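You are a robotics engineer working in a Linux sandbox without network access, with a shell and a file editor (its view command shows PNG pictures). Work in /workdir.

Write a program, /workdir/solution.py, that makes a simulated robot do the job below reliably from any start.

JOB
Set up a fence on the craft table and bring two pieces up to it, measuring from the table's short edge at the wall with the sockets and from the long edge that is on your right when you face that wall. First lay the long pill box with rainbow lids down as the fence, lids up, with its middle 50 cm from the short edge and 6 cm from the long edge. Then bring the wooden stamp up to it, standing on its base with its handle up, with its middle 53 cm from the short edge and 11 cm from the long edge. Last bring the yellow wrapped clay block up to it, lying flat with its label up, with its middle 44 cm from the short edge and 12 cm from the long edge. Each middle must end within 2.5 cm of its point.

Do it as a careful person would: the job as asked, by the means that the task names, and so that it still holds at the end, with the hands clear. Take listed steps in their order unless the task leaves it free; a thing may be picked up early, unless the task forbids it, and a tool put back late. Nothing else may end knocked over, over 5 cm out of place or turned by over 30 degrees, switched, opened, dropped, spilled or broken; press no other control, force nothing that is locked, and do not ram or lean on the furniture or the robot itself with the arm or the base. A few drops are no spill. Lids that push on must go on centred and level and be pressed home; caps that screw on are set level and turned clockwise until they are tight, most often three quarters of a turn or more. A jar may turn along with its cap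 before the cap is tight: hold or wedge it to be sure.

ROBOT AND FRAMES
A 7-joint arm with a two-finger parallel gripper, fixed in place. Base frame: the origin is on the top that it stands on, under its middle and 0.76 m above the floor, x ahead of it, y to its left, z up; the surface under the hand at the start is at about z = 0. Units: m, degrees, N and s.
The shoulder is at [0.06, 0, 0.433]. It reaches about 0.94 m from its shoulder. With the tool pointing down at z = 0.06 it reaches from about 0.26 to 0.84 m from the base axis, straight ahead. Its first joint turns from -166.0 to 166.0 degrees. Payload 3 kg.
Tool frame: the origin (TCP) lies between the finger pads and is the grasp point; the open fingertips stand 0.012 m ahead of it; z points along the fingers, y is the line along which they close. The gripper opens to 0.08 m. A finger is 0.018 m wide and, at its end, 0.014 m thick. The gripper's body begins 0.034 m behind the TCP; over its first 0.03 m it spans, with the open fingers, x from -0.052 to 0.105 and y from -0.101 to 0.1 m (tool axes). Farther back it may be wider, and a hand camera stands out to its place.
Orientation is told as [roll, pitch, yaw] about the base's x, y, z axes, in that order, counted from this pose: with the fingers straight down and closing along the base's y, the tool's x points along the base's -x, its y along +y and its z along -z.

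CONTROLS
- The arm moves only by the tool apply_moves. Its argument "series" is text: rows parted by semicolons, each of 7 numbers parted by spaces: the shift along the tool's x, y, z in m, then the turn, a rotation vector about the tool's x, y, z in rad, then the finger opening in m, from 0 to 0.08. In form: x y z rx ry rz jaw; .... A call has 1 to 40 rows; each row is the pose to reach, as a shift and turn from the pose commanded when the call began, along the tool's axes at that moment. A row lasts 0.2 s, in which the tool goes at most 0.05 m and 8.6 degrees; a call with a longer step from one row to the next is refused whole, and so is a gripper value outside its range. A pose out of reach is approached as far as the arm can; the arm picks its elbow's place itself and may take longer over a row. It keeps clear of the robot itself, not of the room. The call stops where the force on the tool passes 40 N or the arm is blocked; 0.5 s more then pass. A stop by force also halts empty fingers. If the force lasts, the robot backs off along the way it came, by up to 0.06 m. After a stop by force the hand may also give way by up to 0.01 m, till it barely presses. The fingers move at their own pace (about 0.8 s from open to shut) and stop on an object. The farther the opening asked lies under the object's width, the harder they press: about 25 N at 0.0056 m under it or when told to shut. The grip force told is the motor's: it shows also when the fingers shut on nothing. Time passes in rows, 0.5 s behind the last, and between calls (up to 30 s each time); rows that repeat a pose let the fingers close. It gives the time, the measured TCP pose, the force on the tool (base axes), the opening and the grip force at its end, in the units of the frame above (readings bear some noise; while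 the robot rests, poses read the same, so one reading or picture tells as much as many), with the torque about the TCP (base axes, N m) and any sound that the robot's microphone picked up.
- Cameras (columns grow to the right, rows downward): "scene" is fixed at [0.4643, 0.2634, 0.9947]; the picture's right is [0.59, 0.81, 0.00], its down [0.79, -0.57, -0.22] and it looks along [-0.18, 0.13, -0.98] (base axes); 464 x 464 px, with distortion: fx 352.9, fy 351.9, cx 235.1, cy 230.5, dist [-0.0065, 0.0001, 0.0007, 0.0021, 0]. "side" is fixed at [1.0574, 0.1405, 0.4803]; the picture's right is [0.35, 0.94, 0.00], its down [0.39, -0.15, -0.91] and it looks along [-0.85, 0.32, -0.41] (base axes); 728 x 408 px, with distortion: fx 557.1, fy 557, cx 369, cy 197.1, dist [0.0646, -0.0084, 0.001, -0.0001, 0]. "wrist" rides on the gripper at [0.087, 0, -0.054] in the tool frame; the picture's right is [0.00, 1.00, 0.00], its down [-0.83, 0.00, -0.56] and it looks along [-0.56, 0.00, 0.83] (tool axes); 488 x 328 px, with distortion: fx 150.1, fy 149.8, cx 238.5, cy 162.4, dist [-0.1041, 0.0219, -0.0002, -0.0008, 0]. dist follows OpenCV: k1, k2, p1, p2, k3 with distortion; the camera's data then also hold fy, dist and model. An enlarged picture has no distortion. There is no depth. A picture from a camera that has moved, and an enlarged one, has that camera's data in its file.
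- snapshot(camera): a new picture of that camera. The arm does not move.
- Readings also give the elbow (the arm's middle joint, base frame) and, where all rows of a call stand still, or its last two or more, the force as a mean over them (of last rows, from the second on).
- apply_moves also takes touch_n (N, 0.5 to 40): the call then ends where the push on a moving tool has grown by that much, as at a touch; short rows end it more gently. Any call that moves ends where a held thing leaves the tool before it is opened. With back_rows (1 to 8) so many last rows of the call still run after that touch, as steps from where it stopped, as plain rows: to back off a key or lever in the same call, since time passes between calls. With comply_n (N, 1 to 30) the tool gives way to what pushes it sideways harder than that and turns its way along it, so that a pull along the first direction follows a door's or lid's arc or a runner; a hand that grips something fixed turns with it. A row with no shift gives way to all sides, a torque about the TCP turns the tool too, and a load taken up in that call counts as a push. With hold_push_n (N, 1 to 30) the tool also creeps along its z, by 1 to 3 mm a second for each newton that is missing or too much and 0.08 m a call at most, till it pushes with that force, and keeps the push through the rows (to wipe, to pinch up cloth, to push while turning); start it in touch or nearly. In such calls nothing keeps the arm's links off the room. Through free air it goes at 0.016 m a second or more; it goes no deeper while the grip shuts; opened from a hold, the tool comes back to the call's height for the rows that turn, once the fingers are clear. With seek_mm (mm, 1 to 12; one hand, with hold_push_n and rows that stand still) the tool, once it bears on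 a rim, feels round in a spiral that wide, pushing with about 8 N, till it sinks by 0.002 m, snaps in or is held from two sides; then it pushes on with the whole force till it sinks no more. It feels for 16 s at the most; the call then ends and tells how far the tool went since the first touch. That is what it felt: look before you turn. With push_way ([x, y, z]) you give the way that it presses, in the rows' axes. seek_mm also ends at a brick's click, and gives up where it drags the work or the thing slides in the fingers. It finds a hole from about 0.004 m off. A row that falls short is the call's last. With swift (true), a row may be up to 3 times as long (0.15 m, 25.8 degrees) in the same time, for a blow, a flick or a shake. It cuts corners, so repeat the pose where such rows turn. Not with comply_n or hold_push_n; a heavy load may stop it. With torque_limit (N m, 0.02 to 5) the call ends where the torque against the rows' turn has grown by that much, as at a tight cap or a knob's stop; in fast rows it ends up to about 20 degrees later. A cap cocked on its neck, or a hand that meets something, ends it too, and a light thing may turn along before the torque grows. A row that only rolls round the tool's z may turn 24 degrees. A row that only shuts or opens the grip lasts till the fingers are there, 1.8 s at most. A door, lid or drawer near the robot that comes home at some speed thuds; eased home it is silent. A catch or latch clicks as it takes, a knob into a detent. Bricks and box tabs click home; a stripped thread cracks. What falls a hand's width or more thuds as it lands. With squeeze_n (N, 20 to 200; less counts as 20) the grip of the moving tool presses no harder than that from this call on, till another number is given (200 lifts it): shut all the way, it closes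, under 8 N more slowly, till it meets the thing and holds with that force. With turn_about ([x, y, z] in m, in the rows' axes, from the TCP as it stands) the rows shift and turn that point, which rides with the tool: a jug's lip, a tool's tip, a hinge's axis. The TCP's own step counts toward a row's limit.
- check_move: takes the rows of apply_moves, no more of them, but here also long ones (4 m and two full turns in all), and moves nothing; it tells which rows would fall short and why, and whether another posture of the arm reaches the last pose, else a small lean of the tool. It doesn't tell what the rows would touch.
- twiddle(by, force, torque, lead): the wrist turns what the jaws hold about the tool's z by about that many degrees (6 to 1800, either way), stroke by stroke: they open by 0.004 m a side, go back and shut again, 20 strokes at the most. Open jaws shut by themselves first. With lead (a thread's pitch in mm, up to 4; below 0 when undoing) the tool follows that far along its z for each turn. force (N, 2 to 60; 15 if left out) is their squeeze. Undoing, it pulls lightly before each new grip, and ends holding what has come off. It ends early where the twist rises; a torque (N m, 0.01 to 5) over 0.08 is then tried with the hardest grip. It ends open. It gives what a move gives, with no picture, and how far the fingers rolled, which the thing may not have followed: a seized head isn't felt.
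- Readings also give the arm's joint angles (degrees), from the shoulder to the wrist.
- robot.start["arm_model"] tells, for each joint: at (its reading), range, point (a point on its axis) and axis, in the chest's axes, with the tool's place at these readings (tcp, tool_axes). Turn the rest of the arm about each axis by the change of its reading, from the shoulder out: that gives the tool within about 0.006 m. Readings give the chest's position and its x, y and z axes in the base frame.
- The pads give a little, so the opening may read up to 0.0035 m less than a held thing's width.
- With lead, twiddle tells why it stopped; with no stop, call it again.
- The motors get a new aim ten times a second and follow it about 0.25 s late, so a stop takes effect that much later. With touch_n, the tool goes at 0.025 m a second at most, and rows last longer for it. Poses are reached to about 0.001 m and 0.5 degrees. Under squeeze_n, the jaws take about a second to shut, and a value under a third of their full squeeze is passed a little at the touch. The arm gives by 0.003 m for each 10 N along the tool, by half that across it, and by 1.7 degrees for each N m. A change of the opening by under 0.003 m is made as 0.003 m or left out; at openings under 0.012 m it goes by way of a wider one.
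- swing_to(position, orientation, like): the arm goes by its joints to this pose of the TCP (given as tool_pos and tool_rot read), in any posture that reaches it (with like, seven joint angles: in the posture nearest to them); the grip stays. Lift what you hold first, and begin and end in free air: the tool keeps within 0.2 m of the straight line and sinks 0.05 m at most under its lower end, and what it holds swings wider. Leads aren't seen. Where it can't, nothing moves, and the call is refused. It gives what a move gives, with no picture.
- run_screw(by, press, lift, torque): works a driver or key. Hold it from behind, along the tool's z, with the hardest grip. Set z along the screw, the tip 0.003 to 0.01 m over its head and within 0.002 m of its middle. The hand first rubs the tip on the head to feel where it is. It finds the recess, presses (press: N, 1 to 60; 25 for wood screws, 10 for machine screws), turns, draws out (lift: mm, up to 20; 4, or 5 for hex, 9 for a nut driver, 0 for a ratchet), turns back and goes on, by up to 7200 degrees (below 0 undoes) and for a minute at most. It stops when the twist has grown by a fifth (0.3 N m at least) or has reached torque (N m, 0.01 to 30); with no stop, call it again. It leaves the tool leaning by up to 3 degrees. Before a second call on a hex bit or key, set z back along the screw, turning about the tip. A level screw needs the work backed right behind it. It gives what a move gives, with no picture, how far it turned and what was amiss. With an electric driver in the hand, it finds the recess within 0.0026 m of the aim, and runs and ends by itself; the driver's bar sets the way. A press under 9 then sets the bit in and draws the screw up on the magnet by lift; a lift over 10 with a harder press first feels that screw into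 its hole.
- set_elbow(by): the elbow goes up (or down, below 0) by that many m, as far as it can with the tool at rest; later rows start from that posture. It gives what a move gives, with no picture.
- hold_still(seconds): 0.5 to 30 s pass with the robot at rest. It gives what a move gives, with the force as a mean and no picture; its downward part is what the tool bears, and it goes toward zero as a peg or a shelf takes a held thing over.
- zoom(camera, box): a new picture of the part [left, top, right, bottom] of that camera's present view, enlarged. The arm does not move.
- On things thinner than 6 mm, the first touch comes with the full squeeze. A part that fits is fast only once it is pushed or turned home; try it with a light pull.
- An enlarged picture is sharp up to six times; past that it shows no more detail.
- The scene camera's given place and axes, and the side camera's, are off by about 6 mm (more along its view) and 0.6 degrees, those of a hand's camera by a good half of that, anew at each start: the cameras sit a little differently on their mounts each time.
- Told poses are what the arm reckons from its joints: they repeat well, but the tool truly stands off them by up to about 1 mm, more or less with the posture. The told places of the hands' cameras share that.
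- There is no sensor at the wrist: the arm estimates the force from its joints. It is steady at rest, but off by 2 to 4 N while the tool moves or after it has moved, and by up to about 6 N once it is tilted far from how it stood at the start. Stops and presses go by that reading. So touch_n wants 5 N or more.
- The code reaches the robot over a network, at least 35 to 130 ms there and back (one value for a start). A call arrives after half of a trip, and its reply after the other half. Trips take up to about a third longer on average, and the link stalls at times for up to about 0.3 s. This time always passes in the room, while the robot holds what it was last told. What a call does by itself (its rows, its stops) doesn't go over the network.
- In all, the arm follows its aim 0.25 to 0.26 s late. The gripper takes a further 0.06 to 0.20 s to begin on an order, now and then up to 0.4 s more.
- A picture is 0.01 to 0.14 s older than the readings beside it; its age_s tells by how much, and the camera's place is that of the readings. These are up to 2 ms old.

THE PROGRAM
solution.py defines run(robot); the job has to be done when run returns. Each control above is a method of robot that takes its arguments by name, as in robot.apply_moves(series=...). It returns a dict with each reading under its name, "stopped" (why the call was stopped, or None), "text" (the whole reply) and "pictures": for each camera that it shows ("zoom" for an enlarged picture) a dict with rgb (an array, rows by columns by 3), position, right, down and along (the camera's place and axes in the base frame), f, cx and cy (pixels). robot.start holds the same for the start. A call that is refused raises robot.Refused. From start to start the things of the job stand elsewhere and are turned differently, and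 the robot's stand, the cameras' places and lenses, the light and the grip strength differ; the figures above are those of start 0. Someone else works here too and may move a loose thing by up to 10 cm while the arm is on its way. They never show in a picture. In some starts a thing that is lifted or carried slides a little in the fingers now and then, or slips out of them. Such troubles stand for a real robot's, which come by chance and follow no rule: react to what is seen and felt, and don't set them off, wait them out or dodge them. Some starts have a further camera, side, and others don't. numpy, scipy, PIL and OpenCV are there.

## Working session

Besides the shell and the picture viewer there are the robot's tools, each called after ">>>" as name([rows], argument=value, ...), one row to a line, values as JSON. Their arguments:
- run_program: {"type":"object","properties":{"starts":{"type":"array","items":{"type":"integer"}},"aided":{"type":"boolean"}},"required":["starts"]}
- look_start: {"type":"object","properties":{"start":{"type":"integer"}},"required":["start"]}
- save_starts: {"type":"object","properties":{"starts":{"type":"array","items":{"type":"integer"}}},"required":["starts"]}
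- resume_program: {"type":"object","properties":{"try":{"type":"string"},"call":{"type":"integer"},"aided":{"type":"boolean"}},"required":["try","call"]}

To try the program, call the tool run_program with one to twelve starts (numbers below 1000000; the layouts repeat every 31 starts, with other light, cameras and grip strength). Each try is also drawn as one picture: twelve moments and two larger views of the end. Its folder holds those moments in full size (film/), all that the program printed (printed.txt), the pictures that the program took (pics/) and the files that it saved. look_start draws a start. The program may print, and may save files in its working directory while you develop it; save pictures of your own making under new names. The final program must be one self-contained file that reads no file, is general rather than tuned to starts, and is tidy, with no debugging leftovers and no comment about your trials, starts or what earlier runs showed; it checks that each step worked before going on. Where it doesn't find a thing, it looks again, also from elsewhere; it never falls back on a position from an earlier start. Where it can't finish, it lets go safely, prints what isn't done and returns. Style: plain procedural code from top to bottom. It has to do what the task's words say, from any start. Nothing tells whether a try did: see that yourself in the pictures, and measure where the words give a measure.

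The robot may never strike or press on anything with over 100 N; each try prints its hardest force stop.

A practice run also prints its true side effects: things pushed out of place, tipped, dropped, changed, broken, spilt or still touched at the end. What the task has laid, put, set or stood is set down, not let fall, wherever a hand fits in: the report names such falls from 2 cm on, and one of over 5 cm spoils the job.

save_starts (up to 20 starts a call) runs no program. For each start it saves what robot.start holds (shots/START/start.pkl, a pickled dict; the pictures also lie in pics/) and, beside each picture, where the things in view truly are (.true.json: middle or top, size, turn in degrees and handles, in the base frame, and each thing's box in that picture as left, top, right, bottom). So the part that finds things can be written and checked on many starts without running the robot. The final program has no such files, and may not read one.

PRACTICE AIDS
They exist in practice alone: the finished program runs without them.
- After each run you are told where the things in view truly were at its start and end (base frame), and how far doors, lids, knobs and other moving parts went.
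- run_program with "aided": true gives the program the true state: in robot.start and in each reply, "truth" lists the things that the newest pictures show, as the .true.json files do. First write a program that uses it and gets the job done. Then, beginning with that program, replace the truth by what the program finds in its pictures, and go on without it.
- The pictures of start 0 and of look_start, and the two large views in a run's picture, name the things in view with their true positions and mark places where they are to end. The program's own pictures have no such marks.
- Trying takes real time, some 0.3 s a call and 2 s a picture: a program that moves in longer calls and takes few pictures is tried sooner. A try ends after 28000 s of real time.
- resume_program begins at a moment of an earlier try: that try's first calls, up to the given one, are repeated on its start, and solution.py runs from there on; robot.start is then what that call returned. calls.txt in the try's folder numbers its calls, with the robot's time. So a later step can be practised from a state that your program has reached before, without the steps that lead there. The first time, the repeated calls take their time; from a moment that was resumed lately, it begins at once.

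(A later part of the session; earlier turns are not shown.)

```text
truly, at the end (base frame, m): pill box middle [0.472, 0.37, 0.011], turned 45.0 degrees; craft table top [0.007, 0.346, 0.0], turned 45.0 degrees; rubber stamp middle [0.41, 0.384, 0.039], turned -134.0 degrees; wrapped clay block middle [0.467, 0.459, 0.008], turned 120.0 degrees; tuesday lid middle [0.436, 0.333, 0.024], turned to -0.0 degrees (shut 0.0, open 125.0); wednesday lid middle [0.454, 0.351, 0.024], turned to -0.0 degrees (shut 0.0, open 125.0); monday lid middle [0.418, 0.314, 0.024], turned to -0.0 degrees (shut 0.0, open 125.0); thursday lid middle [0.473, 0.37, 0.024], turned to -0.0 degrees (shut 0.0, open 125.0); friday lid middle [0.491, 0.388, 0.024], turned to -0.0 degrees (shut 0.0, open 125.0); saturday lid middle [0.51, 0.406, 0.024], turned to -0.0 degrees (shut 0.0, open 125.0); sunday lid middle [0.528, 0.425, 0.024], turned to -0.0 degrees (shut 0.0, open 125.0); glass eye middle [0.251, 0.551, 0.006], turned 85.0 degrees; glass eye middle [0.214, 0.521, 0.006], turned 45.0 degrees; glass eye middle [0.194, 0.529, 0.006], turned 125.0 degrees; glass eye middle [0.228, 0.571, 0.006], turned 165.0 degrees; finished eye tray middle [0.202, 0.562, 0.005], turned 45.0 degrees
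truly, parts that move: monday lid turns from 0 (shut) to 125 (open) degrees: -0 at the start, -0 to -0 on the way, -0 at the end; wednesday lid turns from 0 (shut) to 125 (open) degrees: -0 at the start, -0 to -0 on the way, -0 at the end; thursday lid turns from 0 (shut) to 125 (open) degrees: -0 at the start, -0 to -0 on the way, -0 at the end; tuesday lid turns from 0 (shut) to 125 (open) degrees: -0 at the start, -0 to -0 on the way, -0 at the end; friday lid turns from 0 (shut) to 125 (open) degrees: -0 at the start, -0 to -0 on the way, -0 at the end; saturday lid turns from 0 (shut) to 125 (open) degrees: -0 at the start, -0 to -0 on the way, -0 at the end; sunday lid turns from 0 (shut) to 125 (open) degrees: -0 at the start, -0 to -0 on the way, -0 at the end; mixer switch turns from -12 (shut) to 12 (open) degrees: -12 at the start, -12 to -12 on the way, -12 at the end
The stamp is no longer where it was.
The yellow clay block is not under the fingers.
The yellow clay block is no longer where it was.
The yellow clay block did not stay in the fingers all the way.
The pill box is 0.2 cm from its point.
The stamp is 0.5 cm from its point.
The yellow clay block is 0.4 cm from its point.

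start 336: the program ran to its end; ended at 159 s after 109 calls; force stops 0; side effects: none; picture: runs/032_start336/film.png
truly, at the start (base frame, m): pill box middle [0.281, 0.028, 0.011], turned 0.0 degrees; craft table top [0.35, 0.24, 0.0], turned 0.0 degrees; rubber stamp middle [0.515, -0.096, 0.039], turned 90.0 degrees; wrapped clay block middle [0.832, 0.185, 0.008], turned -62.0 degrees; sunday lid middle [0.359, 0.027, 0.024], turned to -0.0 degrees (shut 0.0, open 125.0); saturday lid middle [0.333, 0.027, 0.024], turned to -0.0 degrees (shut 0.0, open 125.0); friday lid middle [0.307, 0.027, 0.024], turned to -0.0 degrees (shut 0.0, open 125.0); thursday lid middle [0.281, 0.027, 0.024], turned to -0.0 degrees (shut 0.0, open 125.0); wednesday lid middle [0.255, 0.027, 0.024], turned to -0.0 degrees (shut 0.0, open 125.0); tuesday lid middle [0.229, 0.027, 0.024], turned to -0.0 degrees (shut 0.0, open 125.0); monday lid middle [0.203, 0.027, 0.024], turned to -0.0 degrees (shut 0.0, open 125.0)
truly, at the end (base frame, m): pill box middle [0.697, -0.073, 0.011], turned 0.0 degrees; craft table top [0.35, 0.24, 0.0], turned 0.0 degrees; rubber stamp middle [0.661, -0.019, 0.039], turned -179.0 degrees; wrapped clay block middle [0.755, -0.004, 0.008], turned -105.0 degrees; tuesday lid middle [0.645, -0.074, 0.024], turned to -0.0 degrees (shut 0.0, open 125.0); monday lid middle [0.619, -0.074, 0.024], turned to -0.0 degrees (shut 0.0, open 125.0); wednesday lid middle [0.671, -0.074, 0.024], turned to -0.0 degrees (shut 0.0, open 125.0); thursday lid middle [0.697, -0.074, 0.024], turned to -0.0 degrees (shut 0.0, open 125.0); friday lid middle [0.723, -0.075, 0.024], turned to -0.0 degrees (shut 0.0, open 125.0); saturday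 lid middle [0.749, -0.075, 0.024], turned to -0.0 degrees (shut 0.0, open 125.0); sunday lid middle [0.775, -0.075, 0.024], turned to -0.0 degrees (shut 0.0, open 125.0); glass eye middle [0.667, 0.212, 0.006], turned 40.0 degrees; glass eye middle [0.62, 0.217, 0.006], turned 0.0 degrees; glass eye middle [0.611, 0.237, 0.006], turned 80.0 degrees; glass eye middle [0.665, 0.243, 0.006], turned 120.0 degrees; finished eye tray middle [0.64, 0.255, 0.005], turned 0.0 degrees
truly, parts that move: sunday lid turns from 0 (shut) to 125 (open) degrees: -0 at the start, -0 to -0 on the way, -0 at the end; saturday lid turns from 0 (shut) to 125 (open) degrees: -0 at the start, -0 to -0 on the way, -0 at the end; friday lid turns from 0 (shut) to 125 (open) degrees: -0 at the start, -0 to 1.1 on the way, -0 at the end; thursday lid turns from 0 (shut) to 125 (open) degrees: -0 at the start, -0 to -0 on the way, -0 at the end; wednesday lid turns from 0 (shut) to 125 (open) degrees: -0 at the start, -0 to -0 on the way, -0 at the end; tuesday lid turns from 0 (shut) to 125 (open) degrees: -0 at the start, -0 to -0 on the way, -0 at the end; monday lid turns from 0 (shut) to 125 (open) degrees: -0 at the start, -0 to -0 on the way, -0 at the end; mixer switch turns from -12 (shut) to 12 (open) degrees: -12 at the start, -12 to -12 on the way, -12 at the end
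The yellow clay block is not under the fingers.
The yellow clay block is no longer where it was.
The pill box is 0.5 cm from its point.
The stamp is 0.4 cm from its point.
The yellow clay block is 0.4 cm from its point.

start 337: the program ran to its end; ended at 138 s after 91 calls; force stops 0; side effects: none; picture: runs/032_start337/film.png
truly, at the start (base frame, m): pill box middle [0.237, 0.095, 0.011], turned 45.0 degrees; craft table top [0.007, 0.276, 0.0], turned 45.0 degrees; rubber stamp middle [0.096, 0.356, 0.039], turned 135.0 degrees; wrapped clay block middle [0.504, 0.511, 0.008], turned 156.0 degrees; glass eye middle [0.202, 0.508, 0.006], turned -115.0 degrees; glass eye middle [0.177, 0.491, 0.006], turned -155.0 degrees; glass eye middle [0.166, 0.511, 0.006], turned -75.0 degrees; glass eye middle [0.181, 0.535, 0.006], turned -35.0 degrees; glass eye middle [0.228, 0.5, 0.006], turned 165.0 degrees; finished eye tray middle [0.202, 0.491, 0.005], turned 45.0 degrees; glass eye middle [0.194, 0.458, 0.006], turned 125.0 degrees; glass eye middle [0.214, 0.45, 0.006], turned 45.0 degrees; glass eye middle [0.251, 0.48, 0.006], turned 85.0 degrees; dial middle [0.262, 0.629, 0.048], turned to 0.0 degrees (shut 0.0, open 355.0); clay offcut middle [0.092, 0.538, 0.002], turned 65.0 degrees; clay offcut middle [0.095, 0.568, 0.002], turned 135.0 degrees
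truly, at the end (base frame, m): pill box middle [0.48, 0.296, 0.011], turned 43.0 degrees; craft table top [0.007, 0.276, 0.0], turned 45.0 degrees; rubber stamp middle [0.416, 0.315, 0.039], turned 50.0 degrees; wrapped clay block middle [0.474, 0.405, 0.008], turned 139.0 degrees; tuesday lid middle [0.443, 0.26, 0.024], turned to -0.0 degrees (shut 0.0, open 125.0); monday lid middle [0.424, 0.242, 0.024], turned to -0.0 degrees (shut 0.0, open 125.0); wednesday lid middle [0.462, 0.278, 0.024], turned to -0.0 degrees (shut 0.0, open 125.0); thursday lid middle [0.481, 0.296, 0.024], turned to -0.0 degrees (shut 0.0, open 125.0); friday lid middle [0.5, 0.313, 0.024], turned to -0.0 degrees (shut 0.0, open 125.0); saturday lid middle [0.519, 0.331, 0.024], turned to -0.0 degrees (shut 0.0, open 125.0); sunday lid middle [0.538, 0.349, 0.024], turned to -0.0 degrees (shut 0.0, open 125.0); glass eye middle [0.251, 0.48, 0.006], turned 85.0 degrees; glass eye middle [0.214, 0.45, 0.006], turned 45.0 degrees; glass eye middle [0.194, 0.458, 0.006], turned 125.0 degrees; glass eye middle [0.228, 0.5, 0.006], turned 165.0 degrees; finished eye tray middle [0.202, 0.491, 0.005], turned 45.0 degrees
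truly, parts that move: dial turns from 0 (shut) to 355 (open) degrees: 0 at the start, 0 to 0 on the way, 0 at the end; sunday lid turns from 0 (shut) to 125 (open) degrees: -0 at the start, -0 to -0 on the way, -0 at the end; saturday lid turns from 0 (shut) to 125 (open) degrees: -0 at the start, -0 to -0 on the way, -0 at the end; friday lid turns from 0 (shut) to 125 (open) degrees: -0 at the start, -0 to 1.7 on the way, -0 at the end; thursday lid turns from 0 (shut) to 125 (open) degrees: -0 at the start, -0 to -0 on the way, -0 at the end; wednesday lid turns from 0 (shut) to 125 (open) degrees: -0 at the start, -0 to -0 on the way, -0 at the end; mixer switch turns from -12 (shut) to 12 (open) degrees: -12 at the start, -12 to -12 on the way, -12 at the end; mixer cup slides from 0 (shut) to 4 (open) mm: -0 at the start, -0 to -0 on the way, -0 at the end
The yellow clay block did not stay in the fingers all the way.
The pill box is 1.0 cm from its point.
The stamp is 0.2 cm from its point.
The yellow clay block is 1.6 cm from its point.

start 338: the program ran to its end; ended at 136 s after 95 calls; force stops 0; side effects: none; picture: runs/032_start338/film.png
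truly, at the start (base frame, m): pill box middle [0.441, 0.225, 0.011], turned 45.0 degrees; craft table top [0.042, 0.24, 0.0], turned 45.0 degrees; rubber stamp middle [0.613, 0.371, 0.039], turned 135.0 degrees; wrapped clay block middle [0.682, 0.531, 0.008], turned 136.0 degrees; wednesday lid middle [0.424, 0.206, 0.024], turned to -0.0 degrees (shut 0.0, open 125.0); tuesday lid middle [0.405, 0.187, 0.024], turned to -0.0 degrees (shut 0.0, open 125.0); thursday lid middle [0.442, 0.224, 0.024], turned to -0.0 degrees (shut 0.0, open 125.0); monday lid middle [0.387, 0.169, 0.024], turned to -0.0 degrees (shut 0.0, open 125.0); friday lid middle [0.46, 0.242, 0.024], turned to -0.0 degrees (shut 0.0, open 125.0); saturday lid middle [0.479, 0.261, 0.024], turned to -0.0 degrees (shut 0.0, open 125.0); wrapped clay block middle [0.194, 0.307, 0.008], turned 45.0 degrees; sunday lid middle [0.497, 0.279, 0.024], turned to -0.0 degrees (shut 0.0, open 125.0); glass eye middle [0.25, 0.415, 0.006], turned 45.0 degrees; glass eye middle [0.286, 0.445, 0.006], turned 85.0 degrees; glass eye middle [0.229, 0.423, 0.006], turned 125.0 degrees; glass eye middle [0.264, 0.465, 0.006], turned 165.0 degrees
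truly, at the end (base frame, m): pill box middle [0.509, 0.264, 0.011], turned 45.0 degrees; craft table top [0.042, 0.24, 0.0], turned 45.0 degrees; rubber stamp middle [0.448, 0.278, 0.039], turned 47.0 degrees; wrapped clay block middle [0.504, 0.353, 0.008], turned 30.0 degrees; tuesday lid middle [0.473, 0.227, 0.024], turned to -0.0 degrees (shut 0.0, open 125.0); wednesday lid middle [0.491, 0.245, 0.024], turned to -0.0 degrees (shut 0.0, open 125.0); monday lid middle [0.454, 0.208, 0.024], turned to -0.0 degrees (shut 0.0, open 125.0); thursday lid middle [0.51, 0.263, 0.024], turned to -0.0 degrees (shut 0.0, open 125.0); friday lid middle [0.528, 0.281, 0.024], turned to -0.0 degrees (shut 0.0, open 125.0); saturday lid middle [0.547, 0.3, 0.024], turned to -0.0 degrees (shut 0.0, open 125.0); sunday lid middle [0.565, 0.318, 0.024], turned to -0.0 degrees (shut 0.0, open 125.0); glass eye middle [0.286, 0.445, 0.006], turned 85.0 degrees; glass eye middle [0.25, 0.415, 0.006], turned 45.0 degrees; wrapped clay block middle [0.194, 0.307, 0.008], turned 45.0 degrees; glass eye middle [0.229, 0.423, 0.006], turned 125.0 degrees; glass eye middle [0.264, 0.465, 0.006], turned 165.0 degrees
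truly, parts that move: wednesday lid turns from 0 (shut) to 125 (open) degrees: -0 at the start, -0 to -0 on the way, -0 at the end; tuesday lid turns from 0 (shut) to 125 (open) degrees: -0 at the start, -0 to -0 on the way, -0 at the end; thursday lid turns from 0 (shut) to 125 (open) degrees: -0 at the start, -0 to -0 on the way, -0 at the end; monday lid turns from 0 (shut) to 125 (open) degrees: -0 at the start, -0 to -0 on the way, -0 at the end; friday lid turns from 0 (shut) to 125 (open) degrees: -0 at the start, -0 to -0 on the way, -0 at the end; saturday lid turns from 0 (shut) to 125 (open) degrees: -0 at the start, -0 to -0 on the way, -0 at the end; sunday lid turns from 0 (shut) to 125 (open) degrees: -0 at the start, -0 to -0 on the way, -0 at the end; mixer switch turns from -12 (shut) to 12 (open) degrees: -12 at the start, -12 to -12 on the way, -12 at the end
The pill box is 0.3 cm from its point.
The stamp is 0.5 cm from its point.
The yellow clay block is 0.4 cm from its point.

start 339: the program ran to its end; ended at 173 s after 114 calls; force stops 0; side effects: none; picture: runs/032_start339/film.png
truly, at the start (base frame, m): pill box middle [0.406, -0.133, 0.011], turned 0.0 degrees; craft table top [0.2, 0.14, 0.0], turned 0.0 degrees; rubber stamp middle [0.699, -0.177, 0.039], turned 90.0 degrees; wrapped clay block middle [0.913, -0.04, 0.008], turned -78.0 degrees; glass eye middle [0.47, 0.117, 0.006], turned 0.0 degrees; glass eye middle [0.461, 0.137, 0.006], turned 80.0 degrees; wrapped clay block middle [0.355, 0.08, 0.008], turned 0.0 degrees; glass eye middle [0.472, 0.172, 0.006], turned 160.0 degrees; finished eye tray middle [0.49, 0.155, 0.005], turned 0.0 degrees; glass eye middle [0.517, 0.112, 0.006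], turned 40.0 degrees; glass eye middle [0.515, 0.143, 0.006], turned 120.0 degrees; glass eye middle [0.502, 0.167, 0.006], turned -160.0 degrees; glass eye middle [0.478, 0.194, 0.006], turned -120.0 degrees; glass eye middle [0.507, 0.2, 0.006], turned -80.0 degrees; clay offcut middle [0.445, 0.265, 0.002], turned 20.0 degrees; clay offcut middle [0.469, 0.285, 0.002], turned 90.0 degrees
truly, at the end (base frame, m): pill box middle [0.549, -0.174, 0.011], turned 0.0 degrees; craft table top [0.2, 0.14, 0.0], turned 0.0 degrees; rubber stamp middle [0.518, -0.119, 0.039], turned 180.0 degrees; wrapped clay block middle [0.61, -0.107, 0.008], turned -180.0 degrees; tuesday lid middle [0.497, -0.175, 0.024], turned to -0.0 degrees (shut 0.0, open 125.0); wednesday lid middle [0.523, -0.175, 0.024], turned to -0.0 degrees (shut 0.0, open 125.0); monday lid middle [0.471, -0.175, 0.024], turned to -0.0 degrees (shut 0.0, open 125.0); thursday lid middle [0.549, -0.174, 0.024], turned to -0.0 degrees (shut 0.0, open 125.0); friday lid middle [0.575, -0.174, 0.024], turned to -0.0 degrees (shut 0.0, open 125.0); saturday lid middle [0.601, -0.174, 0.024], turned to -0.0 degrees (shut 0.0, open 125.0); sunday lid middle [0.627, -0.174, 0.024], turned to -0.0 degrees (shut 0.0, open 125.0); glass eye middle [0.517, 0.112, 0.006], turned 40.0 degrees; glass eye middle [0.47, 0.117, 0.006], turned 0.0 degrees; wrapped clay block middle [0.355, 0.08, 0.008], turned 0.0 degrees; glass eye middle [0.461, 0.137, 0.006], turned 80.0 degrees; glass eye middle [0.515, 0.143, 0.006], turned 120.0 degrees
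truly, parts that move: dial turns from 0 (shut) to 355 (open) degrees: 0 at the start, 0 to 0 on the way, 0 at the end; sunday lid turns from 0 (shut) to 125 (open) degrees: -0 at the start, -0 to -0 on the way, -0 at the end; saturday lid turns from 0 (shut) to 125 (open) degrees: -0 at the start, -0 to -0 on the way, -0 at the end; friday lid turns from 0 (shut) to 125 (open) degrees: -0 at the start, -0 to -0 on the way, -0 at the end; thursday lid turns from 0 (shut) to 125 (open) degrees: -0 at the start, -0 to -0 on the way, -0 at the end; wednesday lid turns from 0 (shut) to 125 (open) degrees: -0 at the start, -0 to -0 on the way, -0 at the end; tuesday lid turns from 0 (shut) to 125 (open) degrees: -0 at the start, -0 to -0 on the way, -0 at the end; monday lid turns from 0 (shut) to 125 (open) degrees: -0 at the start, -0 to -0 on the way, -0 at the end
The pill box is 0.2 cm from its point.
The stamp is 0.3 cm from its point.
The yellow clay block is 0.5 cm from its point.

start 340: the program ran to its end; ended at 151 s after 94 calls; force stops 0; side effects: none; picture: runs/032_start340/film.png
truly, at the start (base frame, m): pill box middle [0.29, 0.221, 0.011], turned 45.0 degrees; craft table top [0.007, 0.276, 0.0], turned 45.0 degrees; rubber stamp middle [0.218, 0.585, 0.039], turned 135.0 degrees; wrapped clay block middle [0.525, 0.455, 0.008], turned 89.0 degrees; saturday lid middle [0.327, 0.257, 0.024], turned to -0.0 degrees (shut 0.0, open 125.0); friday lid middle [0.309, 0.238, 0.024], turned to -0.0 degrees (shut 0.0, open 125.0); sunday lid middle [0.346, 0.275, 0.024], turned to -0.0 degrees (shut 0.0, open 125.0); thursday lid middle [0.291, 0.22, 0.024], turned to -0.0 degrees (shut 0.0, open 125.0); wednesday lid middle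 [0.272, 0.201, 0.024], turned to -0.0 degrees (shut 0.0, open 125.0); tuesday lid middle [0.254, 0.183, 0.024], turned to -0.0 degrees (shut 0.0, open 125.0); monday lid middle [0.235, 0.165, 0.024], turned to -0.0 degrees (shut 0.0, open 125.0)
truly, at the end (base frame, m): pill box middle [0.472, 0.3, 0.011], turned 45.0 degrees; craft table top [0.007, 0.276, 0.0], turned 45.0 degrees; rubber stamp middle [0.411, 0.316, 0.039], turned 44.0 degrees; wrapped clay block middle [0.468, 0.39, 0.008], turned 120.0 degrees; tuesday lid middle [0.436, 0.263, 0.024], turned to -0.0 degrees (shut 0.0, open 125.0); wednesday lid middle [0.454, 0.281, 0.024], turned to -0.0 degrees (shut 0.0, open 125.0); monday lid middle [0.418, 0.244, 0.024], turned to -0.0 degrees (shut 0.0, open 125.0); thursday lid middle [0.473, 0.3, 0.024], turned to -0.0 degrees (shut 0.0, open 125.0); friday lid middle [0.491, 0.318, 0.024], turned to -0.0 degrees (shut 0.0, open 125.0); saturday lid middle [0.509, 0.336, 0.024], turned to -0.0 degrees (shut 0.0, open 125.0); sunday lid middle [0.528, 0.355, 0.024], turned to -0.0 degrees (shut 0.0, open 125.0); glass eye middle [0.251, 0.48, 0.006], turned 85.0 degrees; glass eye middle [0.214, 0.45, 0.006], turned 45.0 degrees; glass eye middle [0.194, 0.458, 0.006], turned 125.0 degrees; glass eye middle [0.228, 0.5, 0.006], turned 165.0 degrees; finished eye tray middle [0.202, 0.491, 0.005], turned 45.0 degrees
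truly, parts that move: saturday lid turns from 0 (shut) to 125 (open) degrees: -0 at the start, -0 to -0 on the way, -0 at the end; friday lid turns from 0 (shut) to 125 (open) degrees: -0 at the start, -0 to -0 on the way, -0 at the end; sunday lid turns from 0 (shut) to 125 (open) degrees: -0 at the start, -0 to -0 on the way, -0 at the end; thursday lid turns from 0 (shut) to 125 (open) degrees: -0 at the start, -0 to -0 on the way, -0 at the end; wednesday lid turns from 0 (shut) to 125 (open) degrees: -0 at the start, -0 to -0 on the way, -0 at the end; tuesday lid turns from 0 (shut) to 125 (open) degrees: -0 at the start, -0 to -0 on the way, -0 at the end; monday lid turns from 0 (shut) to 125 (open) degrees: -0 at the start, -0 to -0 on the way, -0 at the end; mixer switch turns from -12 (shut) to 12 (open) degrees: -12 at the start, -12 to -12 on the way, -12 at the end
The pill box is 0.2 cm from its point.
The stamp is 0.3 cm from its point.
The yellow clay block is 0.4 cm from its point.
```

```bash
cd /workdir && python - <<'E'
import numpy as np
R={311:((0.45,0.24,0),(0.798,-0.075),(0.766,-0.018),(0.858,0.0)),
316:((0.276,-0.007,-45),(0.3,-0.472),(0.313,-0.412),(0.389,-0.466)),
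324:((0.35,0.24,0),(0.696,-0.072),(0.664,-0.018),(0.757,-0.007)),
325:((0.042,0.311,45),(0.508,0.335),(0.446,0.349),(0.502,0.427)),
330:((0.042,0.311,45),(0.51,0.334),(0.448,0.348),(0.504,0.424)),
332:((-0.064,0.276,45),(0.399,0.299),(0.338,0.315),(0.4,0.384)),
333:((0.007,0.346,45),(0.472,0.37),(0.41,0.384),(0.467,0.459)),
336:((0.35,0.24,0),(0.697,-0.073),(0.661,-0.019),(0.755,-0.004)),
337:((0.007,0.276,45),(0.48,0.296),(0.416,0.315),(0.474,0.405)),
338:((0.042,0.24,45),(0.509,0.264),(0.448,0.278),(0.504,0.353)),
339:((0.2,0.14,0),(0.549,-0.174),(0.518,-0.119),(0.61,-0.107)),
340:((0.007,0.276,45),(0.472,0.3),(0.411,0.316),(0.468,0.39))}
G=[(0.5,0.06),(0.53,0.11),(0.44,0.12)]
h=lambda a:np.array([np.cos(a),np.sin(a)])
for s,(t,*ps) in R.items():
    a=np.radians(t[2]); c=np.array(t[:2])+0.85*h(a)-0.37*h(a+np.pi/2)
    print(s,*["%3.0f mm"%(1000*np.hypot(-(np.array(p)-c)@h(a)-g[0],(np.array(p)-c)@h(a+np.pi/2)-g[1])) for p,g in zip(ps,G)])
E
grep -c "did not stay" runs/031_*/printed.txt runs/032_*/printed.txt | grep -v ":0"; cmp solution.py runs/032_start340/solution.py && cmp solution.py runs/031_start20/solution.py && echo same file
```

```text
311   5 mm   4 mm  10 mm
316   5 mm   7 mm   8 mm
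324   4 mm   6 mm   4 mm
325   4 mm   8 mm   7 mm
330   5 mm   7 mm   5 mm
332   6 mm   9 mm   6 mm
333   5 mm   8 mm   7 mm
336   4 mm   9 mm   8 mm
337  10 mm   4 mm  16 mm
338   4 mm   6 mm   5 mm
339   4 mm   2 mm   3 mm
340   5 mm   7 mm   6 mm
runs/031_start24/printed.txt:1
runs/031_start27/printed.txt:1
runs/031_start28/printed.txt:1
runs/032_start330/printed.txt:1
runs/032_start333/printed.txt:1
runs/032_start337/printed.txt:1
same file
```

View /workdir/runs/032_start337/film.png

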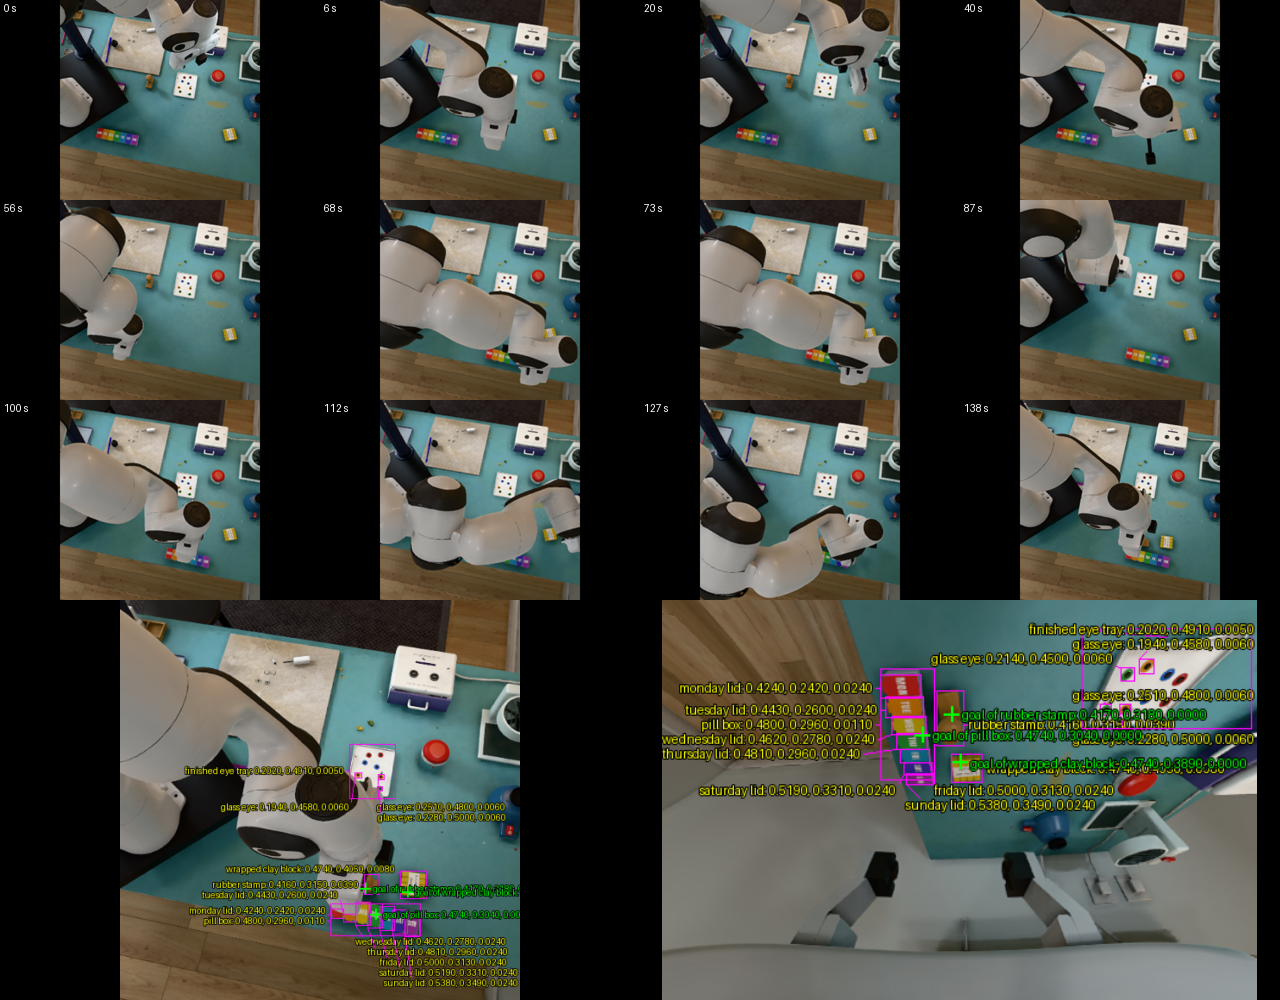

